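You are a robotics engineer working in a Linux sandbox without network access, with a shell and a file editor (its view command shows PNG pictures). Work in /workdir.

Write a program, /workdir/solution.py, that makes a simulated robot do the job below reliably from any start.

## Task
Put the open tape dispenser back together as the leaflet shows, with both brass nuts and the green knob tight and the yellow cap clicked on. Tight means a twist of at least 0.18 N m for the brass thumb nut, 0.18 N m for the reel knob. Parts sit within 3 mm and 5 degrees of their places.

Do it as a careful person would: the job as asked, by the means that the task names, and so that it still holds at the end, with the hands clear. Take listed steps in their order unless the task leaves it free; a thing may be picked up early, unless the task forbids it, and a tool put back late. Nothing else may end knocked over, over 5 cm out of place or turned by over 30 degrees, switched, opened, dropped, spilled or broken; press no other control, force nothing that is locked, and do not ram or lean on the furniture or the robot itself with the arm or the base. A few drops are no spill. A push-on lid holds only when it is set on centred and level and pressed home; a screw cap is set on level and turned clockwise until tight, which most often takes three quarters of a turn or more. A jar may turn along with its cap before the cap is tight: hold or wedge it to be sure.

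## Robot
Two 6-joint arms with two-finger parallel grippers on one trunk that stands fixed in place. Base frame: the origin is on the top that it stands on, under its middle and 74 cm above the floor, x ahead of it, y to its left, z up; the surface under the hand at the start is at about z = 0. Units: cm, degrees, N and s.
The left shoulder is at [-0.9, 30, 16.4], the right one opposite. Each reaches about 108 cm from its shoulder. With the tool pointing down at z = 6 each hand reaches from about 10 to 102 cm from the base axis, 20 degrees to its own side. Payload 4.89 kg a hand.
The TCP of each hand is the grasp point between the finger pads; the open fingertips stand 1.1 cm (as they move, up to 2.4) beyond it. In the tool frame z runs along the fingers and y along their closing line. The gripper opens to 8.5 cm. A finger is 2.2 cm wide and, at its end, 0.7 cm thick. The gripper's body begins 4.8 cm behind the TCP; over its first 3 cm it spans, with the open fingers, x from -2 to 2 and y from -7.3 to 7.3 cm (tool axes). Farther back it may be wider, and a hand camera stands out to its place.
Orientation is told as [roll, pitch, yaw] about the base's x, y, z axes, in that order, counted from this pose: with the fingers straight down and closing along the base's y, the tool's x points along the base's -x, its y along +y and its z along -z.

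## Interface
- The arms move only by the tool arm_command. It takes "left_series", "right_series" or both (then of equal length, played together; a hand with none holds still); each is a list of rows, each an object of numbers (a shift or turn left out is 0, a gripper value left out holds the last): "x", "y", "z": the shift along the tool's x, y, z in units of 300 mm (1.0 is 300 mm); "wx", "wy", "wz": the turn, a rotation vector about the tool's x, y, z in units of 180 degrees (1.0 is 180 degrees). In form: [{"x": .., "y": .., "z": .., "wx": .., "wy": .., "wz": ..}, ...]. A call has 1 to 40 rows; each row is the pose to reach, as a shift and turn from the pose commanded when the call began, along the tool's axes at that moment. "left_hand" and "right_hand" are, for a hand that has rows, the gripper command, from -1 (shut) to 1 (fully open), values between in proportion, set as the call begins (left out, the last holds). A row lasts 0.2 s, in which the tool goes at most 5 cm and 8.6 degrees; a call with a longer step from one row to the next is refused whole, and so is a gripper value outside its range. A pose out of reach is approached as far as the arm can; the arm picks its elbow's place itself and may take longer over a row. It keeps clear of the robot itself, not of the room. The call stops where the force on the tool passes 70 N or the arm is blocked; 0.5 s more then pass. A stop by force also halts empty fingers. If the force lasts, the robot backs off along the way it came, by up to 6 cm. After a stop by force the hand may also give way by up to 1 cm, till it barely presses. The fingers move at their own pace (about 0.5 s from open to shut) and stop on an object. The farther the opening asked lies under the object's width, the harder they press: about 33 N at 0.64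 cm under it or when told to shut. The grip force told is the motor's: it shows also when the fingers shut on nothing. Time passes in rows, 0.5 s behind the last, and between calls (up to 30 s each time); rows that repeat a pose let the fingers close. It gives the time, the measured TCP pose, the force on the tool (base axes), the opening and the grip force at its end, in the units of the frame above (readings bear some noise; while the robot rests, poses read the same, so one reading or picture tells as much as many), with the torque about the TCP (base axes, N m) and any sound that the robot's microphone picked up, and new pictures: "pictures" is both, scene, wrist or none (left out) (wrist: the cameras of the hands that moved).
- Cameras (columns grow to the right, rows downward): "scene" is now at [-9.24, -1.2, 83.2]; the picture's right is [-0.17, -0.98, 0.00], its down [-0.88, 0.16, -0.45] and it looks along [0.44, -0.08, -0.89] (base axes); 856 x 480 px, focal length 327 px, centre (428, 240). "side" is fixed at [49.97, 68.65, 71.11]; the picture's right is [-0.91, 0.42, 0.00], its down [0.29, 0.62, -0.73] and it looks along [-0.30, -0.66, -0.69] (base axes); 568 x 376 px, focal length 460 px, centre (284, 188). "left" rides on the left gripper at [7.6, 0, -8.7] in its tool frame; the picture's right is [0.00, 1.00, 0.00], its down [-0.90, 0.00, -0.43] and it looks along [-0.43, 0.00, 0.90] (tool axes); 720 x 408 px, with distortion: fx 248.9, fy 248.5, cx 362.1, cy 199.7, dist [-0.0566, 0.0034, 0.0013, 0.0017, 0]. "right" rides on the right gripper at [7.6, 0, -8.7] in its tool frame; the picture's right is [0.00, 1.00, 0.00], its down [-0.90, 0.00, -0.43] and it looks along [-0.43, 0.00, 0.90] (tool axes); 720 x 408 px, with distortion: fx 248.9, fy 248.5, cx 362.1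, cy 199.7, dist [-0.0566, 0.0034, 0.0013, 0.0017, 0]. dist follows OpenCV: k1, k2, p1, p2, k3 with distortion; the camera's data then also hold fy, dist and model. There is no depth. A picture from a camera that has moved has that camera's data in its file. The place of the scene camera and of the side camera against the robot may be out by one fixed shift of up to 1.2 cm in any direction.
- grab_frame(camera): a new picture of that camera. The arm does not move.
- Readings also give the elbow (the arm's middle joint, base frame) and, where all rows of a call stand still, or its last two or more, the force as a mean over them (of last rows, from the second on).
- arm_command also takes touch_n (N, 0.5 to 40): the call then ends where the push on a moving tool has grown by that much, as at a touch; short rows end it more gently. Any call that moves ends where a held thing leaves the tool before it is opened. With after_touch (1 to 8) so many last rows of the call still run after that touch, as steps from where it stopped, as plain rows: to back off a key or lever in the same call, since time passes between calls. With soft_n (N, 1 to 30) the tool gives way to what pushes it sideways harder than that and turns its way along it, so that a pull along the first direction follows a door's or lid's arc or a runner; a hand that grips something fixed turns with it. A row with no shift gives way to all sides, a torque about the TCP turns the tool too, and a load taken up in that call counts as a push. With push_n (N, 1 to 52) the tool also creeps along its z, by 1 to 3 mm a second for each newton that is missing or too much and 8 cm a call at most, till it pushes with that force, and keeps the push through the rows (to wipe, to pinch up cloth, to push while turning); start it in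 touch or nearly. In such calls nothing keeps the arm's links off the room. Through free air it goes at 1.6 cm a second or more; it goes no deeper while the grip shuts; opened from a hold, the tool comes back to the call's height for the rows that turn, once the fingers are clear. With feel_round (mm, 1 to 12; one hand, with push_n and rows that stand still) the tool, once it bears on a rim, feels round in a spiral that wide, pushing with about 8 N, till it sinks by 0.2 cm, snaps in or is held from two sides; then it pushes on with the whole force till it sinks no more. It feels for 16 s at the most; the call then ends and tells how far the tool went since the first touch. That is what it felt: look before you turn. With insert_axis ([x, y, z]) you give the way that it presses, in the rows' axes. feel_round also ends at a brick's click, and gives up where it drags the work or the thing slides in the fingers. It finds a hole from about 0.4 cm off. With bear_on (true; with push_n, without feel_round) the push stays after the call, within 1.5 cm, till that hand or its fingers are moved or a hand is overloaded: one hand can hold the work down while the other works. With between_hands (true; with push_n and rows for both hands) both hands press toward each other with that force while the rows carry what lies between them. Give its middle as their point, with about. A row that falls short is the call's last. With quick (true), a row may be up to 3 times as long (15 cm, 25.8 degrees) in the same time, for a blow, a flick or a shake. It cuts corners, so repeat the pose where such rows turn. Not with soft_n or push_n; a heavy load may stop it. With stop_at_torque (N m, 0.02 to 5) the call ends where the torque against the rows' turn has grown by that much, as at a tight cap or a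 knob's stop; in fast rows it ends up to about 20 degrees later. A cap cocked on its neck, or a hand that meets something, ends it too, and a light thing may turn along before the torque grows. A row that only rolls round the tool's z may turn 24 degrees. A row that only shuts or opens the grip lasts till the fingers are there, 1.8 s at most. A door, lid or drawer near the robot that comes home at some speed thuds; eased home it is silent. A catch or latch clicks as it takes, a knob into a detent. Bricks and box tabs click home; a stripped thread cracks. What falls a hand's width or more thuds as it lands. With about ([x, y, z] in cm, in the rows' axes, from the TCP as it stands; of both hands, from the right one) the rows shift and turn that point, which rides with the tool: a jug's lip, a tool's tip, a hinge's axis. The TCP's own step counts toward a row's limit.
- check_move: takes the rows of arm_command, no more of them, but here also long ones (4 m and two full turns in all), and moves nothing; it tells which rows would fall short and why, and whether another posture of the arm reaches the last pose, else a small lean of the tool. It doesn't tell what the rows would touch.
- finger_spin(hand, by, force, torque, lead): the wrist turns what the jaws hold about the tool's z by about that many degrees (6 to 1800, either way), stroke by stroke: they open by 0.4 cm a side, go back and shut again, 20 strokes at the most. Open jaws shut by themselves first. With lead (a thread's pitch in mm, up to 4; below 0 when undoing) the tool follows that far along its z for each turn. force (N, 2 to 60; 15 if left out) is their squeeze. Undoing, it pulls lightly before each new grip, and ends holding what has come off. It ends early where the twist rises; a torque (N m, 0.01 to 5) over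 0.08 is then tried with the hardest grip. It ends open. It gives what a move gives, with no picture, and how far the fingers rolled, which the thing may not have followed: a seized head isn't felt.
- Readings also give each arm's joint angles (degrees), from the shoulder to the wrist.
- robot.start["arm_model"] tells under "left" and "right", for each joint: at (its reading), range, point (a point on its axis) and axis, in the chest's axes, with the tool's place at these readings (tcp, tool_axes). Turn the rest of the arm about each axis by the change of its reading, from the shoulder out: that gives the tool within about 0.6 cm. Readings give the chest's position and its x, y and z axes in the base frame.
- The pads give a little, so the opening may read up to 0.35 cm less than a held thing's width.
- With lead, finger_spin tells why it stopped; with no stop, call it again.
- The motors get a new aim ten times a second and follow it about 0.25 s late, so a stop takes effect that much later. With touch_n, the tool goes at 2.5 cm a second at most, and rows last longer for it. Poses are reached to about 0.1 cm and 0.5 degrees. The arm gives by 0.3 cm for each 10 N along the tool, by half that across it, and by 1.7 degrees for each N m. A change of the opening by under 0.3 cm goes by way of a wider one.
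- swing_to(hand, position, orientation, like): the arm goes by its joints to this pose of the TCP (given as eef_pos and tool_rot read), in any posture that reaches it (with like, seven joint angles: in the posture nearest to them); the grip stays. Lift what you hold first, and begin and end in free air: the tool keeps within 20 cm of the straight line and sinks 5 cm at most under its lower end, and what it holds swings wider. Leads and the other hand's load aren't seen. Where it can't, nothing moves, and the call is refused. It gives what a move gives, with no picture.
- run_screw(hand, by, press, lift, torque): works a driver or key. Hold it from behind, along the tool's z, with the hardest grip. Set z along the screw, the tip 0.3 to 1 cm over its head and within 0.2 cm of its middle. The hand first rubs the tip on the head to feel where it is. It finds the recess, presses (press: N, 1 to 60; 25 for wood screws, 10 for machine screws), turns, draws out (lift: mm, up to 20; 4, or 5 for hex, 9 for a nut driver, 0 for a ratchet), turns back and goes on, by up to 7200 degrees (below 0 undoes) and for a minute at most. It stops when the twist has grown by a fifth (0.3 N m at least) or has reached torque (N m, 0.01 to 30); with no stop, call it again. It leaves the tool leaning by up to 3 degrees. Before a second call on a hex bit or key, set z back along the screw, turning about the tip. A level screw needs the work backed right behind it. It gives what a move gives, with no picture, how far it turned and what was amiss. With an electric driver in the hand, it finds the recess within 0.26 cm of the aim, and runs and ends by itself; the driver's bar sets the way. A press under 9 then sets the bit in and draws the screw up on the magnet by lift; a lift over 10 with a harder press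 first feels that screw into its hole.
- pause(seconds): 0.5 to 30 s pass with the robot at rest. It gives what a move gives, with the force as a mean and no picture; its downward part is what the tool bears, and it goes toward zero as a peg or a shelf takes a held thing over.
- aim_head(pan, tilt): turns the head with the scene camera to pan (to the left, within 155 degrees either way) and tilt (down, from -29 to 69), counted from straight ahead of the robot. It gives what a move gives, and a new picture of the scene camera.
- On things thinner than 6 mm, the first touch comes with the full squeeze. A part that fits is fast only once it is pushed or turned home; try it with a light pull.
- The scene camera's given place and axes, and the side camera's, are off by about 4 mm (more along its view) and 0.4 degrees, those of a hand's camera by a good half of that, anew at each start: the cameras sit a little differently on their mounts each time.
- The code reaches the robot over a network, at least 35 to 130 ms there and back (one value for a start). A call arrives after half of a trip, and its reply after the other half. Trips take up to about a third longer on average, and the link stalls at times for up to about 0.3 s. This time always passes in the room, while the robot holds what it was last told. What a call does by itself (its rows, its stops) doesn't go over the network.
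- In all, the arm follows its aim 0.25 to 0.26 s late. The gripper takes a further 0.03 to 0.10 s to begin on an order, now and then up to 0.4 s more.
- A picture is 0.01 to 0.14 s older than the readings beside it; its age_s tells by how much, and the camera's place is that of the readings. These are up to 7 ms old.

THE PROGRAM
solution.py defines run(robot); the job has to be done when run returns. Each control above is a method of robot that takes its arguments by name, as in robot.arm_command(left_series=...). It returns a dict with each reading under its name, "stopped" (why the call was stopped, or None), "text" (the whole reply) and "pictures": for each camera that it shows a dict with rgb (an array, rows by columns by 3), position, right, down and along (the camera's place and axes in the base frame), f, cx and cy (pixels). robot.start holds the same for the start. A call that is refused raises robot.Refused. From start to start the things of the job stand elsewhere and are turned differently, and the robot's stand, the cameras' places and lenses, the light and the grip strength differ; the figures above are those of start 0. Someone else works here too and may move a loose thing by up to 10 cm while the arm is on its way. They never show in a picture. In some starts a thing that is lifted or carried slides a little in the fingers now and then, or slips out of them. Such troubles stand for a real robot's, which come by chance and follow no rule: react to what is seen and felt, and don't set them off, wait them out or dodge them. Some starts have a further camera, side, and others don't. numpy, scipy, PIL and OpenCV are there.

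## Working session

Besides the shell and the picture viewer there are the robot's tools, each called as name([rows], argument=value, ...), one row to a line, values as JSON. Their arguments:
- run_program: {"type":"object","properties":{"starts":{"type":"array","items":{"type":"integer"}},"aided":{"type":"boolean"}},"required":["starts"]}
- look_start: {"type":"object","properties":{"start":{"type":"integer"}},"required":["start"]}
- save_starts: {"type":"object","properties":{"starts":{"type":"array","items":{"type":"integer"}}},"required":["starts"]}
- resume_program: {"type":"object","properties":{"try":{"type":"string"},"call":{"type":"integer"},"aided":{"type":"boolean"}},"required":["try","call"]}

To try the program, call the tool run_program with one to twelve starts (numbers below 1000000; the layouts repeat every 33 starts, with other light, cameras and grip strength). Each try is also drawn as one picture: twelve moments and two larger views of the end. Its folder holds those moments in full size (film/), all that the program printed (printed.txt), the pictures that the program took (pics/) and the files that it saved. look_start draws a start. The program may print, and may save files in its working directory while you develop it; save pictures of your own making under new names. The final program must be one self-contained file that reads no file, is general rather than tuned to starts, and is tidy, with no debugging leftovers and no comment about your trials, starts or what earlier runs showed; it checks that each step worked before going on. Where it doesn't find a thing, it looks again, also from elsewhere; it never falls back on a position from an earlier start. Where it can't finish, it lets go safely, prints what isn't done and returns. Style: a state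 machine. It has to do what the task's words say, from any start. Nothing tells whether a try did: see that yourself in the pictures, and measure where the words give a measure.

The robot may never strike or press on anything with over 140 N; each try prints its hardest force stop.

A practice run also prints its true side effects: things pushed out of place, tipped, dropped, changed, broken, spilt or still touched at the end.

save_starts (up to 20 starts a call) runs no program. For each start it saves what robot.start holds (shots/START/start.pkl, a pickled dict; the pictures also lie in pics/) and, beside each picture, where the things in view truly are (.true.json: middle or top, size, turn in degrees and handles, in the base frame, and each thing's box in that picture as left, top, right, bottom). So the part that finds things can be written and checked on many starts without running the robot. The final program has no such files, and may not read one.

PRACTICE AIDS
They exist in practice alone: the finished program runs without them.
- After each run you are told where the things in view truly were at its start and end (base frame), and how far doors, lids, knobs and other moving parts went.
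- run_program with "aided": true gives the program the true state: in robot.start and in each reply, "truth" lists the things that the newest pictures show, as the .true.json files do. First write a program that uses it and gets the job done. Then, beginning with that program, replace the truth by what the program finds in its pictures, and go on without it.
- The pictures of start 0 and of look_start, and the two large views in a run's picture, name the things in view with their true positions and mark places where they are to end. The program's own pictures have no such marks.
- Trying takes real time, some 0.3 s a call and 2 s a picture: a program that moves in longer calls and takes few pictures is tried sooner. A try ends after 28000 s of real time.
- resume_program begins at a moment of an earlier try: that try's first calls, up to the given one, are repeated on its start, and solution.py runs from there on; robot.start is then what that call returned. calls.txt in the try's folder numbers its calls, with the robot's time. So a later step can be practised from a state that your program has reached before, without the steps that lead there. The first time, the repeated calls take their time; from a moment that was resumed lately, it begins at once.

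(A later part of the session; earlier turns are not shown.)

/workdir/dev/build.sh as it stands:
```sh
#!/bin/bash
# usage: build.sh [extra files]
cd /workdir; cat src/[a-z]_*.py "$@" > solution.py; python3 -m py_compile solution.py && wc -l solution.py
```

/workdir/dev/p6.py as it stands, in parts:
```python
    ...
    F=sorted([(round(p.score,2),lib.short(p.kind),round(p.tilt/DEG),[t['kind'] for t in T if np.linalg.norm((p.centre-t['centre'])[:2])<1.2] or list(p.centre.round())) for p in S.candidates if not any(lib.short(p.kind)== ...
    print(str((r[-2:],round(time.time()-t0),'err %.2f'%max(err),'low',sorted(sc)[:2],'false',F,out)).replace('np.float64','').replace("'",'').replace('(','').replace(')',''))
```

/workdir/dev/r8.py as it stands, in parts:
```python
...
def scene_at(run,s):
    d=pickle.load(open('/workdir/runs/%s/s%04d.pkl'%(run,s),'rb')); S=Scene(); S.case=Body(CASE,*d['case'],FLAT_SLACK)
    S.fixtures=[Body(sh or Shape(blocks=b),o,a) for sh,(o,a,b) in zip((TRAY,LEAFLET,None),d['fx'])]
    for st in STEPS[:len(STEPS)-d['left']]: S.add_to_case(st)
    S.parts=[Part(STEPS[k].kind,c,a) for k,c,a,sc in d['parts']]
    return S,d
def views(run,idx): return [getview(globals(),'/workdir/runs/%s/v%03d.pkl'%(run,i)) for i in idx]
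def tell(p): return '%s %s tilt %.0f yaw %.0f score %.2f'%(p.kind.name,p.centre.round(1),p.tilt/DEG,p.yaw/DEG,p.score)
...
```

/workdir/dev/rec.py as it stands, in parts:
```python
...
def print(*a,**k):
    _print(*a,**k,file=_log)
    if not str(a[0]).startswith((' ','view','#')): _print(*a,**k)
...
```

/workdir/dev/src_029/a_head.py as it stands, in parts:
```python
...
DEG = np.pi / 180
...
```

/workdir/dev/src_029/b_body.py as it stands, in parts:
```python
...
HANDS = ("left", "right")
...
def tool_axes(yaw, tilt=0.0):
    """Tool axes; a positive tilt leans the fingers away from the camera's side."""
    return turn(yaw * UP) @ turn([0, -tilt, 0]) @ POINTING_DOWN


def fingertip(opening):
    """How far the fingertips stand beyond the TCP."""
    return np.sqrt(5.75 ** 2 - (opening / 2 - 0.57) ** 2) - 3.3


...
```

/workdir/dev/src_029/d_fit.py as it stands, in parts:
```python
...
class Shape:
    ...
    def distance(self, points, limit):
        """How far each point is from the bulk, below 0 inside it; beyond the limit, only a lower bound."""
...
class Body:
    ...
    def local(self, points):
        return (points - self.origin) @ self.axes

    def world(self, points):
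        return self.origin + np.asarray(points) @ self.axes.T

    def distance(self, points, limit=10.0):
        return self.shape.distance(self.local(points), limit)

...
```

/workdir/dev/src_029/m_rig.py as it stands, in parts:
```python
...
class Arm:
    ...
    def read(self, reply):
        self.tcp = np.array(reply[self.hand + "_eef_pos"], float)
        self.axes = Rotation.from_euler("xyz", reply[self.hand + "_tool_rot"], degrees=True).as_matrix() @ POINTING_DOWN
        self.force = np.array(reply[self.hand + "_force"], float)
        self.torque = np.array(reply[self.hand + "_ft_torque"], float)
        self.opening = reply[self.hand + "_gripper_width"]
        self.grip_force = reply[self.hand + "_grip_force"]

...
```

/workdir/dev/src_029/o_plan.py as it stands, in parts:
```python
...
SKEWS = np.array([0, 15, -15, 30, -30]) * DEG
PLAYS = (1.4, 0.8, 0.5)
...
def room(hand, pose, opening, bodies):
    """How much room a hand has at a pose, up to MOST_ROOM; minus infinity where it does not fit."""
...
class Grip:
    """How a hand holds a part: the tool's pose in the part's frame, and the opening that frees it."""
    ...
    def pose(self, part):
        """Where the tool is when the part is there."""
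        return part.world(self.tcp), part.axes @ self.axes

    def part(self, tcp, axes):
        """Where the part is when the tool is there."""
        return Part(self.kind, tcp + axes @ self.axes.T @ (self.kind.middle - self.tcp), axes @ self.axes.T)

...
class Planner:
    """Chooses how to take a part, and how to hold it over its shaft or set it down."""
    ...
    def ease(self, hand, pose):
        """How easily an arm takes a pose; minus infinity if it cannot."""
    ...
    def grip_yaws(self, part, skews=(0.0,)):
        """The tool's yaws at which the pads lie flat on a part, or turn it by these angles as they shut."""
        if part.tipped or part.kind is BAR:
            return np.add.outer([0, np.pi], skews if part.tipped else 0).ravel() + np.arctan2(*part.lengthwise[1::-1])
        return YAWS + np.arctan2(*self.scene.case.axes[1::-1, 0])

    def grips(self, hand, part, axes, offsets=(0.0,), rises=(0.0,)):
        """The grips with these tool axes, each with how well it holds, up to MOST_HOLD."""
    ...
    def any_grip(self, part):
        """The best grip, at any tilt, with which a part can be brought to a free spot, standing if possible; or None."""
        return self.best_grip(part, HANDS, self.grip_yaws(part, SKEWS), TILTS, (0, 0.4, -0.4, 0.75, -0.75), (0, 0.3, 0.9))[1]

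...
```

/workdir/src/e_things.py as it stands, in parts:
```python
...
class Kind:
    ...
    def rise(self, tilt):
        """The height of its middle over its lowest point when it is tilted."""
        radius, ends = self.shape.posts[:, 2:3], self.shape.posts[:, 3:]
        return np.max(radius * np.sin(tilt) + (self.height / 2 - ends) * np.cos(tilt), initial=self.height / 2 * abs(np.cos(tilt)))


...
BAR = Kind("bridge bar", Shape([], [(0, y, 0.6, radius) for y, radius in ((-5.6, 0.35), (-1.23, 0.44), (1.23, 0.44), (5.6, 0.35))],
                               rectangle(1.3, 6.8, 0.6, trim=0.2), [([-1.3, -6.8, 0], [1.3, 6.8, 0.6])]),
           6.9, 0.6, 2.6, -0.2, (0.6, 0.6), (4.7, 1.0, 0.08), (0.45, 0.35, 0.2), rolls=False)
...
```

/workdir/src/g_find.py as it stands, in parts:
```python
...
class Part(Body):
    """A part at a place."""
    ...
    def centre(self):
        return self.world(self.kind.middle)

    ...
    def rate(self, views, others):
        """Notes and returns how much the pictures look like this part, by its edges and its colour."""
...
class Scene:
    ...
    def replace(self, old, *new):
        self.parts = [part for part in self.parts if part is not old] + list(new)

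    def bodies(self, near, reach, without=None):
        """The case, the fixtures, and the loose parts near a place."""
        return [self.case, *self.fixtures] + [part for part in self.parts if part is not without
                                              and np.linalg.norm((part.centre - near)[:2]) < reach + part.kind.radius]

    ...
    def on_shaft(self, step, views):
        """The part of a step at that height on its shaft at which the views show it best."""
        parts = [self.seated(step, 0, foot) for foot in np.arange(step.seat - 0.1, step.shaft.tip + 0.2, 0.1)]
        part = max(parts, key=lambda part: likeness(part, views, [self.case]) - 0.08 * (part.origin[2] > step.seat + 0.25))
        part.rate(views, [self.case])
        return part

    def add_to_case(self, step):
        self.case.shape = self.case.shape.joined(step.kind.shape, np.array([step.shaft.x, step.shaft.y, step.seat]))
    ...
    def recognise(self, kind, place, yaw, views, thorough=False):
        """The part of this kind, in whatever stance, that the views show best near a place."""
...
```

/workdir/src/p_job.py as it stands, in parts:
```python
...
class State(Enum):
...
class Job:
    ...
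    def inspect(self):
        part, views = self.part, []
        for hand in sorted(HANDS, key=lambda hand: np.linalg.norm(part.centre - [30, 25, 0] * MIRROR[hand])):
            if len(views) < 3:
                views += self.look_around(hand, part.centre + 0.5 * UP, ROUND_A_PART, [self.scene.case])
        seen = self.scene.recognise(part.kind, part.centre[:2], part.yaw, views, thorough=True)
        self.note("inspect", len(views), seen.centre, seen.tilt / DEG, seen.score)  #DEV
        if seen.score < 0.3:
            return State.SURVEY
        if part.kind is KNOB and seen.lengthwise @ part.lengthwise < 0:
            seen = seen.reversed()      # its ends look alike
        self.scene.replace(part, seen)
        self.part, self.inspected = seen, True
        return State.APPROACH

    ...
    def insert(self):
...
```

```bash
cd /workdir && python - <<'E'
import re
p='src/g_find.py'; s=open(p).read()
s=s.replace('''        """The part of a step at that height on its shaft at which the views show it best."""''','''        """The part of a step at that height on its shaft at which the views show it best, rated by the clearest view."""''')
s=s.replace('''        part.rate(views, [self.case])
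        return part

    def add_to_case''','''        part.score = max(part.rate([view], [self.case]) for view in views)
        return part

    def add_to_case''')
open(p,'w').write(s)
p='src/p_job.py'; s=open(p).read()
s=s.replace('''        if seen.score < 0.3:
            return State.SURVEY
''','''        if seen.score < 0.3:
            return State.CHECK if self.visits["INSERT"] else State.SURVEY
''')
open(p,'w').write(s)
E
cat src/o_plan.py src/n_motion.py src/m_rig.py
```

```text
# ---------------------------------------------------------------- choosing grips

YAWS = np.arange(0, 360, 15) * DEG
TILTS = np.array([0, 12, -12, 24, -24, 32, -32, 39, -40, -46, -52]) * DEG
SKEWS = np.array([0, 15, -15, 30, -30]) * DEG
PLAYS = (1.4, 0.8, 0.5)
FINGER_HALF_WIDTH = 1.1
ROLL_WALL = 4.55
LEAST_GAP = 2.5
MOST_ROOM, MOST_HOLD, SIGHT = 4.0, 4.5, 1.5
SPOTS = np.array([(x, y, 0.4) for x in range(16, 48, 2) for y in range(-50, 51, 2) if np.hypot(x - 6, abs(y) - 42) > 30])


@functools.lru_cache(maxsize=None)
def hand_clouds(opening):
    """Points, in tool axes, on the faces of the fingers' ends, and on those of the rest of the hand."""
    clouds = [], []
    for low, high in gripper_boxes(opening):
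        is_end = high[2] > fingertip(opening) - 2
        counts = ((high - low) / (0.45 if is_end else 1.3)).astype(int) + 2
        grid = np.stack(np.meshgrid(*map(np.linspace, low, high, counts)), -1)
        clouds[not is_end].append(grid[((grid == low) | (grid == high)).any(-1) & (grid[..., 2] > -14)])
    return np.vstack(clouds[0]), np.vstack(clouds[1])


def room(hand, pose, opening, bodies):
    """How much room a hand has at a pose, up to MOST_ROOM; minus infinity where it does not fit."""
    ends, rest = (pose[0] + cloud @ pose[1].T for cloud in hand_clouds(round(opening, 1)))
    least = room_distance(ends + 0.45 * UP, bodies, 1).min()
    if least < 0.15 or room_distance(ends, bodies, 0).min() < -0.1:
        return -np.inf
    arm = np.vstack(arm_balls(hand, stance_of(hand, *pose))[1:])[:-len(HAND_BALLS)]
    least = min(least, room_distance(rest, bodies, 2).min() / 1.5, rest[:, 2].min() / 1.5,
                (np.minimum(room_distance(arm[:, :3], bodies), arm[:, 2]) - arm[:, 3]).min() / 2)
    return 5 * min(least, 0.6) + min(least, 1.0) if least > 0.15 else -np.inf


def best_of(options, rate, most):
    """Of (worth, option) pairs, the best sum of worth and merit, with its outcome.

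    `rate` gives an option's merit, which never exceeds `most`, and its outcome.
    """
    best = (-np.inf, None)
    for worth, option in sorted(options, key=lambda pair: -pair[0]):
        if worth + most <= best[0]:
            break
        merit, outcome = rate(option)
        if worth + merit > best[0]:
            best = (worth + merit, outcome)
    return best


class Grip:
    """How a hand holds a part: the tool's pose in the part's frame, and the opening that frees it."""

    def __init__(self, hand, part, pose, opening):
        self.hand, self.kind, self.opening = hand, part.kind, opening
        self.tcp, self.axes = part.local(pose[0]), part.axes.T @ pose[1]

    def pose(self, part):
        """Where the tool is when the part is there."""
        return part.world(self.tcp), part.axes @ self.axes

    def part(self, tcp, axes):
        """Where the part is when the tool is there."""
        return Part(self.kind, tcp + axes @ self.axes.T @ (self.kind.middle - self.tcp), axes @ self.axes.T)

    def hover(self, part):
        """The pose over the grip from which the hand measures the part's place."""
        tcp, axes = self.pose(part)
        return np.array([*tcp[:2], max(part.centre[2] + part.kind.height / 2 + 4.6, 7.9)]), axes

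    def resting_tilts(self):
        """The tool's tilt for setting the part down as near upright as can be, and the part's tilt afterwards."""
        kind = self.kind
        up = self.axes[2] if kind.one_way else -self.axes[2] * np.sign(self.axes[2, 2])
        slant = np.arctan2(-up[0], -up[2])
        if not kind.rolls:
            return slant, 0.0
        rights_itself = max(0.8 * (np.arctan2(kind.shape.posts[0, 2], kind.height / 2) - 25 * DEG), 0)
        ways = [(max(abs(slant) - rights_itself, min(abs(slant), 25 * DEG)), 0.0), (abs(slant) - np.pi / 2, np.pi / 2),
                (abs(slant) - np.pi, np.pi)]
        return next((np.sign(slant) * tilt, rest) for tilt, rest in ways if -53 * DEG < np.sign(slant) * tilt < 41 * DEG)


class Planner:
    """Chooses how to take a part, and how to hold it over its shaft or set it down."""

    def __init__(self, scene):
        self.scene = scene
        self.failures = []      # hands and poses that did not work out

    def ease(self, hand, pose):
        """How easily an arm takes a pose; minus infinity if it cannot."""
        stance = stance_of(hand, *pose)
        if not in_range(stance) or any(hand == that and np.linalg.norm(pose[0] - tcp) < 3 and angle_between(pose[1], axes) < 14 * DEG
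                                       for that, (tcp, axes) in self.failures):
            return -np.inf
        clear = min(robot_gap(hand, stance + [0, 0, rise, 0, 0, 0]) for rise in (0, 7, 14))
        return min(clear, 4) - 4 - 0.3 * abs(stance[5]) - 0.02 * stance[1] if clear > LEAST_GAP else -np.inf

    def grip_yaws(self, part, skews=(0.0,)):
        """The tool's yaws at which the pads lie flat on a part, or turn it by these angles as they shut."""
        if part.tipped or part.kind is BAR:
            return np.add.outer([0, np.pi], skews if part.tipped else 0).ravel() + np.arctan2(*part.lengthwise[1::-1])
        return YAWS + np.arctan2(*self.scene.case.axes[1::-1, 0])

    def grips(self, hand, part, axes, offsets=(0.0,), rises=(0.0,)):
        """The grips with these tool axes, each with how well it holds, up to MOST_HOLD."""
        kind = part.kind
        low, high = kind.band or (0, kind.height)
        line = part.world(np.linspace(low, high, 21)[:, None] * UP) + (kind is ROLL) * ROLL_WALL * axes[:, 1]
        lowest = max(float(self.scene.floor(part.centre)) + 0.15, part.origin[2] + kind.hold if part.upright else
                     max(line[:, 2].mean() - 1.0, part.centre[2] - kind.rise(part.tilt) + 0.15))
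        skew = abs(part.lengthwise @ axes[:, 1])
        for offset, rise in itertools.product(offsets, rises):
            middle = line[line[:, 2] >= min(lowest, line[:, 2].max())].mean(0) + offset * axes[:, 0]
            tip = middle + axes[:, 2] * (lowest + rise + FINGER_HALF_WIDTH * abs(axes[2, 0]) - middle[2]) / axes[2, 2]
            across, _, along = ((line - tip) @ axes).T
            contact = (high - low) * np.mean((np.abs(across) < FINGER_HALF_WIDTH) & (along < 0))
            for play in PLAYS if contact > 0.3 else ():
                yield (2 * min(contact, 1.2) + 1.5 * play - 1.5 * offset ** 2 - 0.3 * rise - 4 * skew,
                       Grip(hand, part, (tip - fingertip(kind.width) * axes[:, 2], axes), kind.width + play + 3.2 * skew))

    def best_grip(self, part, hands, yaws, tilts, offsets=(0.0,), rises=(0.0,)):
        """The merit and the best of these grips that leaves room and sight, and lets the part be set down well."""
        bodies, options = self.scene.bodies(part.centre, 16, part), []
        for hand, yaw, tilt in itertools.product(hands, yaws, tilts):
            axes = tool_axes(yaw, tilt)
            grip = Grip(hand, part, (part.centre - 2 * axes[:, 2], axes), 0)
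            end_tilt, rest = grip.resting_tilts()
            sight = in_sight(part.centre + part.kind.rise(part.tilt) * UP, grip.hover(part), [self.scene.case])
            options.append((self.ease(hand, grip.pose(part)) + SIGHT * sight - 4 * rest - abs(tilt) - abs(end_tilt), (hand, axes)))

        def rate(grip):
            pose = grip.pose(part)
            merit = room(grip.hand, pose, grip.opening, bodies)
            return (merit if merit > -np.inf and self.ease(grip.hand, pose) > -np.inf else -np.inf), grip
        return best_of(options, lambda option: best_of(self.grips(option[0], part, option[1], offsets, rises), rate, MOST_ROOM),
                       MOST_HOLD + MOST_ROOM)

    def straight_grip(self, part, step):
        """The best grip from straight above with which an upright part can go on its shaft, or None."""
        options = [self.best_grip(part, [hand], self.grip_yaws(part), [0.0]) for hand in HANDS if part.upright]
        return best_of(options, lambda grip: (self.seating(grip, step)[0], grip), MOST_ROOM)[1]

    def any_grip(self, part):
        """The best grip, at any tilt, with which a part can be brought to a free spot, standing if possible; or None."""
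        return self.best_grip(part, HANDS, self.grip_yaws(part, SKEWS), TILTS, (0, 0.4, -0.4, 0.75, -0.75), (0, 0.3, 0.9))[1]

    def seating(self, grip, step):
        """The merit and the turn against the case with which a held part best goes on its shaft."""
        bodies, options = [self.scene.case, *self.scene.fixtures[1:]], []
        for yaw in (0, np.pi) if step.kind is BAR else YAWS - np.arctan2(grip.axes[1, 0], grip.axes[0, 0]):
            pose = grip.pose(self.scene.seated(step, yaw))
            room_to_spin = -abs(stance_of(grip.hand, *pose)[5] - 30 * DEG) if step.pitch_mm else 0
            options.append((self.ease(grip.hand, pose) + room_to_spin, (pose, yaw)))
        return best_of(options, lambda option: (room(grip.hand, option[0], grip.opening, bodies), option[1]), MOST_ROOM)

    def resting_place(self, grip, part):
        """The tool's pose for setting a held part down on a free spot of the bench, or None."""
        kind, tilt, options = grip.kind, grip.resting_tilts()[0], []
        bodies = self.scene.bodies(part.centre, np.inf, part)
        worths = np.minimum(room_distance(SPOTS, bodies) - kind.radius, 7) - np.linalg.norm(SPOTS - part.centre, axis=1) / 15
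        for index, yaw in itertools.product(np.argsort(-worths)[:40:5], YAWS[::2]):
            axes = tool_axes(yaw, tilt)
            held = grip.part(np.zeros(3), axes)
            tcp = Part.resting(kind, SPOTS[index], 0, 0, held.tilt * kind.rolls).centre - held.centre
            tcp[2] = max(tcp[2], 0.1 - (hand_clouds(kind.width)[0] @ axes[2]).min())
            options.append((worths[index] + self.ease(grip.hand, (tcp, axes)), (tcp, axes)))
        return best_of(options, lambda pose: (room(grip.hand, pose, grip.opening, bodies), pose), MOST_ROOM)[1]


# ---------------------------------------------------------------- finding a way

SURE_GAP = 2.8
TALLEST_THING, TALLEST_LOOSE_PART = 11.4, 5.5
PARKING = [np.array([azimuth * DEG, 44.0, 42.0, np.pi / 2, 0, 0]) for azimuth in (50, 90, 125, 160)]
PARKED_BALLS = {hand: [np.vstack(arm_balls(hand, stance)) for stance in PARKING[2:]] for hand in HANDS}


class NoWay(Exception):
    """An arm cannot get where it is asked to."""


def robot_gap(hand, stance, other_stance=None):
    """How far an arm stays from itself, the head's pole and the other arm (parked, if no stance is given)."""
    if not in_range(stance):
        return -9.0
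    upper, fore, lower = arm_balls(hand, stance)
    moving = np.vstack([upper[5:], fore, lower])
    parked = PARKED_BALLS[other(hand)] if other_stance is None else [np.vstack(arm_balls(other(hand), other_stance))]
    return min(max(gap(moving, balls) for balls in parked), gap(moving, HEAD_POLE),
               gap(lower[3:], np.vstack([upper, fore[:8]])), gap(lower[:3], upper))


def covering_balls(part, tcp, axes):
    """Balls, in tool axes, that cover a held part."""
    points = (part.world(part.shape.points[::4]) - tcp) @ axes
    return np.column_stack([points, np.full(len(points), 0.3)])


class Mover:
    """Moves the arms through free air: over all loose things, and clear of the robot and the fixtures."""

    def __init__(self, rig, solids):
        self.rig, self.solids = rig, solids
        self.load = {hand: np.zeros((0, 4)) for hand in HANDS}

    def balls(self, hand, stance, opening):
        """Balls that cover the forearm, the hand and its load."""
        tcp, axes = pose_of(hand, stance)
        tips = [[0, side * (opening / 2 + 0.4), z, radius] for side in (1, -1) for z, radius in ((1.2, 1.3), (-2, 2.4))]
        carried = np.vstack([tips, self.load[hand]])
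        return np.vstack([*arm_balls(hand, stance)[1:], np.column_stack([tcp + carried[:, :3] @ axes.T, carried[:, 3]])])

    def air_gap(self, hand, stance, opening, level=TALLEST_THING):
        """How far an arm and its load stay from the solids and above a level."""
        balls = self.balls(hand, stance, opening)
        return (np.minimum(room_distance(balls[:, :3], self.solids), balls[:, 2] - level) - balls[:, 3]).min()

    def route(self, hand, goal, opening, other_stance):
        """Stances that lead to the goal, first up, then across and then down; None if there are none."""
        start = self.rig.arms[hand].stance
        robot_need = min(SURE_GAP, robot_gap(hand, start, other_stance), robot_gap(hand, goal, other_stance)) - 0.3
        lowest = [(self.balls(hand, stance, opening) @ [0, 0, 1, -1]).min() for stance in (start, goal)]
        for air_need, height, reach, upright in itertools.product((1.3, 0.3), (1.4, 6, 12, 19), (0, 42, 54), (False, True)):
            first, last = (stance + [0, 0, max(TALLEST_THING + height - z, 0), 0, 0, 0] for stance, z in zip((start, goal), lowest))
            between = [np.array([stance[0], reach or stance[1], stance[2], *((np.pi / 2, 0) if upright else stance[3:5]), stance[5]])
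                       for stance in (first, last)]
            corners = [start, first, *between, last, goal]
            legs = [sweep(a, b, hand) if np.abs(a - b).max() > 1e-6 else [] for a, b in zip(corners, corners[1:])]
            if (all(self.air_gap(hand, stance, opening) > air_need for stance in sum(legs[1:4], []))
                    and all(robot_gap(hand, stance, other_stance) > robot_need for stance in sum(legs, []))):
                return sum(legs, []) or [goal]
        return None

    def play(self, hand, stances, opening=None, settle=0):
        poses = [pose_of(hand, stance) for stance in stances]
        reply = self.rig.follow({hand: poses + poses[-1:] * settle}, {hand: opening})
        if not reply["complete"]:
            raise NoWay(reply["stopped"] or "out of reach")

    def travel(self, hand, pose, opening=None, onward=(), settle=2):
        """Takes a hand to a pose, first parking the other arm if it is in the way of that or the onward poses."""
        goals, idle = [stance_of(hand, *each) for each in (pose, *onward)], self.rig.arms[other(hand)]
        width = max(self.rig.arms[hand].opening, opening or 0)
        places = [idle.stance] + PARKING
        gaps = [min(SURE_GAP, *(robot_gap(hand, goal, place) for goal in goals)) for place in places]
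        for choice in np.argsort(-np.round(gaps, 1), kind="stable"):
            way = gaps[choice] > 0 and self.route(hand, goals[0], width, places[choice])
            if way and choice > 0:
                retreat = self.route(idle.hand, places[choice], idle.opening, self.rig.arms[hand].stance)
                if not retreat:
                    continue
                self.play(idle.hand, retreat)
            if way:
                return self.play(hand, way, opening, settle)
        raise NoWay("no free way")

    def line(self, hand, pose, opening=None, settle=0, shift=ROW_SHIFT, **options):
        """Moves a hand along a straight line, without any check."""
        poses = straight(self.rig.arms[hand].aim, pose, shift)
        return self.rig.follow({hand: poses + poses[-1:] * settle}, {hand: opening}, **options)

    def draw_in(self):
        """Brings both hands up and back toward their own shoulders, away from whatever stands ahead."""
        paths = {}
        for hand, arm in self.rig.arms.items():
            goal = arm.stance
            goal[1:3] = min(goal[1], 44), max(goal[2], 42)
            paths[hand] = [pose_of(hand, stance) for stance in sweep(arm.stance, goal, hand)]
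        self.rig.follow(paths)

    def peek(self, hand, poses, opening=None):
        """A view from the first of these poses that the hand can reach, or None."""
        for pose in poses:
            stance = stance_of(hand, *pose)
            if robot_gap(hand, stance) > SURE_GAP and self.air_gap(hand, stance, opening or 0, TALLEST_LOOSE_PART) > 1:
                with contextlib.suppress(NoWay):
                    self.travel(hand, pose, opening)
                    return self.rig.look(hand)
        return None


def eye_poses(target, distance, yaw, tilt):
    """Tool poses from which the camera has the target above the fingers: the one asked for, then ever less like it."""
    changes = itertools.product((0, 7, 14), (0, 20, -20, 40, -40, 70, -70), (0, 25, -25))
    for farther, swing, lean in sorted(changes, key=lambda change: np.abs(change) @ [1 / 4, 1 / 40, 1 / 13]):
        axes = tool_axes(yaw + swing * DEG, tilt + lean * DEG)
        yield target - axes @ (CAMERA_PLACE + (distance + farther) * unit(np.array([-0.24, 0, 1]))), axes


def in_sight(point, pose, bodies):
    """Whether the hand's camera, with the tool at this pose, sees a point past these bodies."""
    eye = pose[0] + pose[1] @ CAMERA_PLACE
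    return not any(body.hides(point[None], eye)[0] for body in bodies)
# ---------------------------------------------------------------- driving the arms

ROW_SHIFT, ROW_TURN, ROWS_PER_CALL = 4.7, 8.2 * DEG, 40


class Dropped(Exception):
    """A held part has left the fingers."""


class Arm:
    """What is known of one arm: its measured pose, the pose last commanded, and its camera's correction."""

    def __init__(self, hand, reply):
        self.hand, self.mount = hand, np.zeros(6)
        self.read(reply)
        self.resync()

    def read(self, reply):
        self.tcp = np.array(reply[self.hand + "_eef_pos"], float)
        self.axes = Rotation.from_euler("xyz", reply[self.hand + "_tool_rot"], degrees=True).as_matrix() @ POINTING_DOWN
        self.force = np.array(reply[self.hand + "_force"], float)
        self.torque = np.array(reply[self.hand + "_ft_torque"], float)
        self.opening = reply[self.hand + "_gripper_width"]
        self.grip_force = reply[self.hand + "_grip_force"]

    def resync(self):
        self.aim = (self.tcp.copy(), self.axes.copy())

    @property
    def stance(self):
        return stance_of(self.hand, *self.aim)

    def rows(self, poses):
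        tcp, axes = self.aim
        return [dict(zip(("x", "y", "z", "wx", "wy", "wz"),
                         map(float, [*(p - tcp) @ axes / 30, *Rotation.from_matrix(axes.T @ r).as_rotvec() / np.pi])))
                for p, r in poses]


def straight(start, end, shift=ROW_SHIFT, turn_step=ROW_TURN):
    """Rows along a straight line from one pose to another."""
    rotvec = Rotation.from_matrix(end[1] @ start[1].T).as_rotvec()
    count = int(np.ceil(max(np.linalg.norm(end[0] - start[0]) / shift, np.linalg.norm(rotvec) / turn_step, 1e-6)))
    return [(start[0] + (end[0] - start[0]) * k, turn(rotvec * k) @ start[1]) for k in np.arange(1, count + 1) / count]


def sweep(start, end, hand, pace=1.0):
    """Stances, a row apart, that swing the arm round its own foot from one stance to another."""
    shares = np.linspace(0, 1, 13)
    poses = [pose_of(hand, start + (end - start) * k) for k in shares]
    effort = np.cumsum([0] + [max(np.linalg.norm(b[0] - a[0]) / ROW_SHIFT, angle_between(a[1], b[1]) / ROW_TURN, 1e-6)
                              for a, b in zip(poses, poses[1:])]) / pace
    marks = np.linspace(0, effort[-1], int(np.ceil(effort[-1])) + 1)[1:]
    return [start + (end - start) * k for k in np.interp(marks, effort, shares)]


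class Rig:
    """The robot's controls, with the bookkeeping of poses."""

    def __init__(self, robot):
        self.robot = robot
        self.arms = {hand: Arm(hand, robot.start) for hand in HANDS}
        self.cap_clicked = False

    def call(self, control, **arguments):
        reply = getattr(self.robot, control)(**arguments)
        for arm in self.arms.values():
            arm.read(reply)
        for sound in re.findall(r"\b(snap|pop)\b", reply["text"]):
            self.cap_clicked = sound == "snap"
        if "left the tool" in reply["text"]:
            for arm in self.arms.values():
                arm.resync()
            raise Dropped
        return reply

    def follow(self, paths, openings=None, **options):
        """Plays rows of poses for one hand or both; the reply's "complete" tells whether all were reached."""
        length = max(map(len, paths.values()))
        paths = {hand: path + path[-1:] * (length - len(path)) for hand, path in paths.items()}
        grips = {hand + "_hand": float(np.clip(2 * opening / FULL_OPENING - 1, -1, 1))
                 for hand, opening in (openings or {}).items() if opening is not None}
        for first in range(0, length, ROWS_PER_CALL):
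            chunk = {hand: path[first:first + ROWS_PER_CALL] for hand, path in paths.items()}
            series = {hand + "_series": self.arms[hand].rows(path) for hand, path in chunk.items()}
            reply = self.call("arm_command", **series, **grips, **options)
            reply["complete"] = not reply["stopped"] and "out of reach" not in reply["text"]
            for hand, path in chunk.items():
                arm = self.arms[hand]
                arm.aim = path[-1]
                if not reply["complete"] or "push_n" in options or np.linalg.norm(arm.tcp - arm.aim[0]) > 0.6:
                    arm.resync()
            if not reply["complete"]:
                break
        return reply

    def balls(self, hand):
        return arm_balls(hand, self.arms[hand].stance)

    def look(self, hand):
        picture = self.robot.grab_frame(camera=hand)["pictures"][hand]
        in_the_way = np.vstack([HEAD_POLE + [0, 0, 0, 1.5], *self.balls(hand)[:2], *self.balls(other(hand))])
        return View(hand, picture, self.arms[hand].mount, self.arms[hand].opening, in_the_way)
```

```bash
cd /workdir && python - <<'E'
p='src/o_plan.py'; s=open(p).read()
s=s.replace('''        skew = abs(part.lengthwise @ axes[:, 1])
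        for offset''','''        skew = abs(part.lengthwise @ axes[:, 1])
        width = kind.height if kind is BAR and abs(part.axes[2, 0]) > 0.9 else kind.width
        for offset''')
s=s.replace('''Grip(hand, part, (tip - fingertip(kind.width) * axes[:, 2], axes), kind.width + play + 3.2 * skew))''','''Grip(hand, part, (tip - fingertip(width) * axes[:, 2], axes), width + play + 3.2 * skew))''')
open(p,'w').write(s)
E
cat > dev/c3.py <<'E'
import sys; sys.path.insert(0,'/workdir/dev')
from r8 import *
run='029_start18'
s,idx=262,range(85,89)
S,d=scene_at(run,s); p=Part(BAR,*d['part'][1:3]); q=S.recognise(BAR,p.centre[:2],p.yaw,views(run,idx),True); print(tell(q))
S.parts=[x for x in S.parts if x.kind is not BAR]; g=Planner(S).any_grip(q); print(g and (g.hand,g.pose(q)[0],g.pose(q)[1][:,2],g.opening))
print(S.case.local(q.world([[0,-6.8,0],[0,0,0],[0,6.8,0]])))
for x in S.parts:
    if np.linalg.norm(x.centre-q.centre)<15: print(tell(x), x.distance(q.centre[None]))
E
python dev/c3.py
```

```text
bridge bar [ 29.6 -17.    1.3] tilt 89 yaw -62 score 0.68
None
[[-19.6     6.409   1.253]
 [-15.533   0.96    1.263]
 [-11.465  -4.49    1.273]]
reel hub [ 36.4 -19.9   2.3] tilt 0 yaw -0 score 0.00 [2.86]
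```

```bash
cd /workdir && python - <<'E'
p='src/o_plan.py'; s=open(p).read()
s=s.replace('''            for play in PLAYS if contact > 0.3 else ():
''','''            tip = tip + (kind is BAR) * 6 * offset * part.lengthwise     # the bar can be held anywhere along it
            for play in PLAYS if contact > 0.3 else ():
''')
open(p,'w').write(s)
E
python dev/c3.py; dev/build.sh dev/rec.py
```

```text
bridge bar [ 29.6 -17.    1.3] tilt 89 yaw -62 score 0.68
None
[[-19.6     6.409   1.253]
 [-15.533   0.96    1.263]
 [-11.465  -4.49    1.273]]
reel hub [ 36.4 -19.9   2.3] tilt 0 yaw -0 score 0.00 [2.86]
1762 solution.py
```

```bash
cd /workdir && cat >> dev/c3.py <<'E'
P=Planner(S); print(q.axes, P.grip_yaws(q,SKEWS)/DEG, q.tipped)
for yaw in P.grip_yaws(q):
  for h in HANDS:
    ax=tool_axes(yaw,0); G=list(P.grips(h,q,ax,(0,.75,-.75),(0,.9))); print(h,len(G),[(g.pose(q)[0].round(1),g.opening,room(h,g.pose(q),g.opening,S.bodies(q.centre,16,q)),P.ease(h,g.pose(q))) for w,g in G[::3]])
E
python dev/c3.py | sed 's/np.float64//g;s/array//g' | cut -c1-600
```

```text
bridge bar [ 29.6 -17.    1.3] tilt 89 yaw -62 score 0.68
None
[[-19.6     6.409   1.253]
 [-15.533   0.96    1.263]
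 [-11.465  -4.49    1.273]]
reel hub [ 36.4 -19.9   2.3] tilt 0 yaw -0 score 0.00 [2.86]
[[ 0.013  0.882  0.471]
 [-0.02   0.471 -0.882]
 [-1.     0.002  0.024]] [ 28.124  43.124  13.124  58.124  -1.876 208.124 223.124 193.124 238.124 178.124] True
left 0 []
right 0 []
left 0 []
right 0 []
```

```bash
cd /workdir && python - <<'E'
p='src/e_things.py'; s=open(p).read()
s=s.replace('''        radius, ends = self.shape.posts[:, 2:3], self.shape.posts[:, 3:]
        return np.max(radius * np.sin(tilt) + (self.height / 2 - ends) * np.cos(tilt), initial=self.height / 2 * abs(np.cos(tilt)))
''','''        steps = self.shape.posts[:, 2:] if len(self.shape.posts) else np.array([[self.width / 2, 0, self.height]])
        return np.max(steps[:, :1] * np.sin(tilt) + (self.height / 2 - steps[:, 1:]) * np.cos(tilt))
''')
open(p,'w').write(s)
E
python dev/c3.py | sed 's/np.float64//g;s/array//g' | cut -c1-300 | head -3; dev/build.sh dev/rec.py
```

```text
bridge bar [ 29.6 -17.    1.3] tilt 89 yaw -62 score 0.68
('right', ([ 29.586, -17.014,   2.714]), ([ 0., -0., -1.]), (2.0))
[[-19.6     6.409   1.253]
1762 solution.py
```

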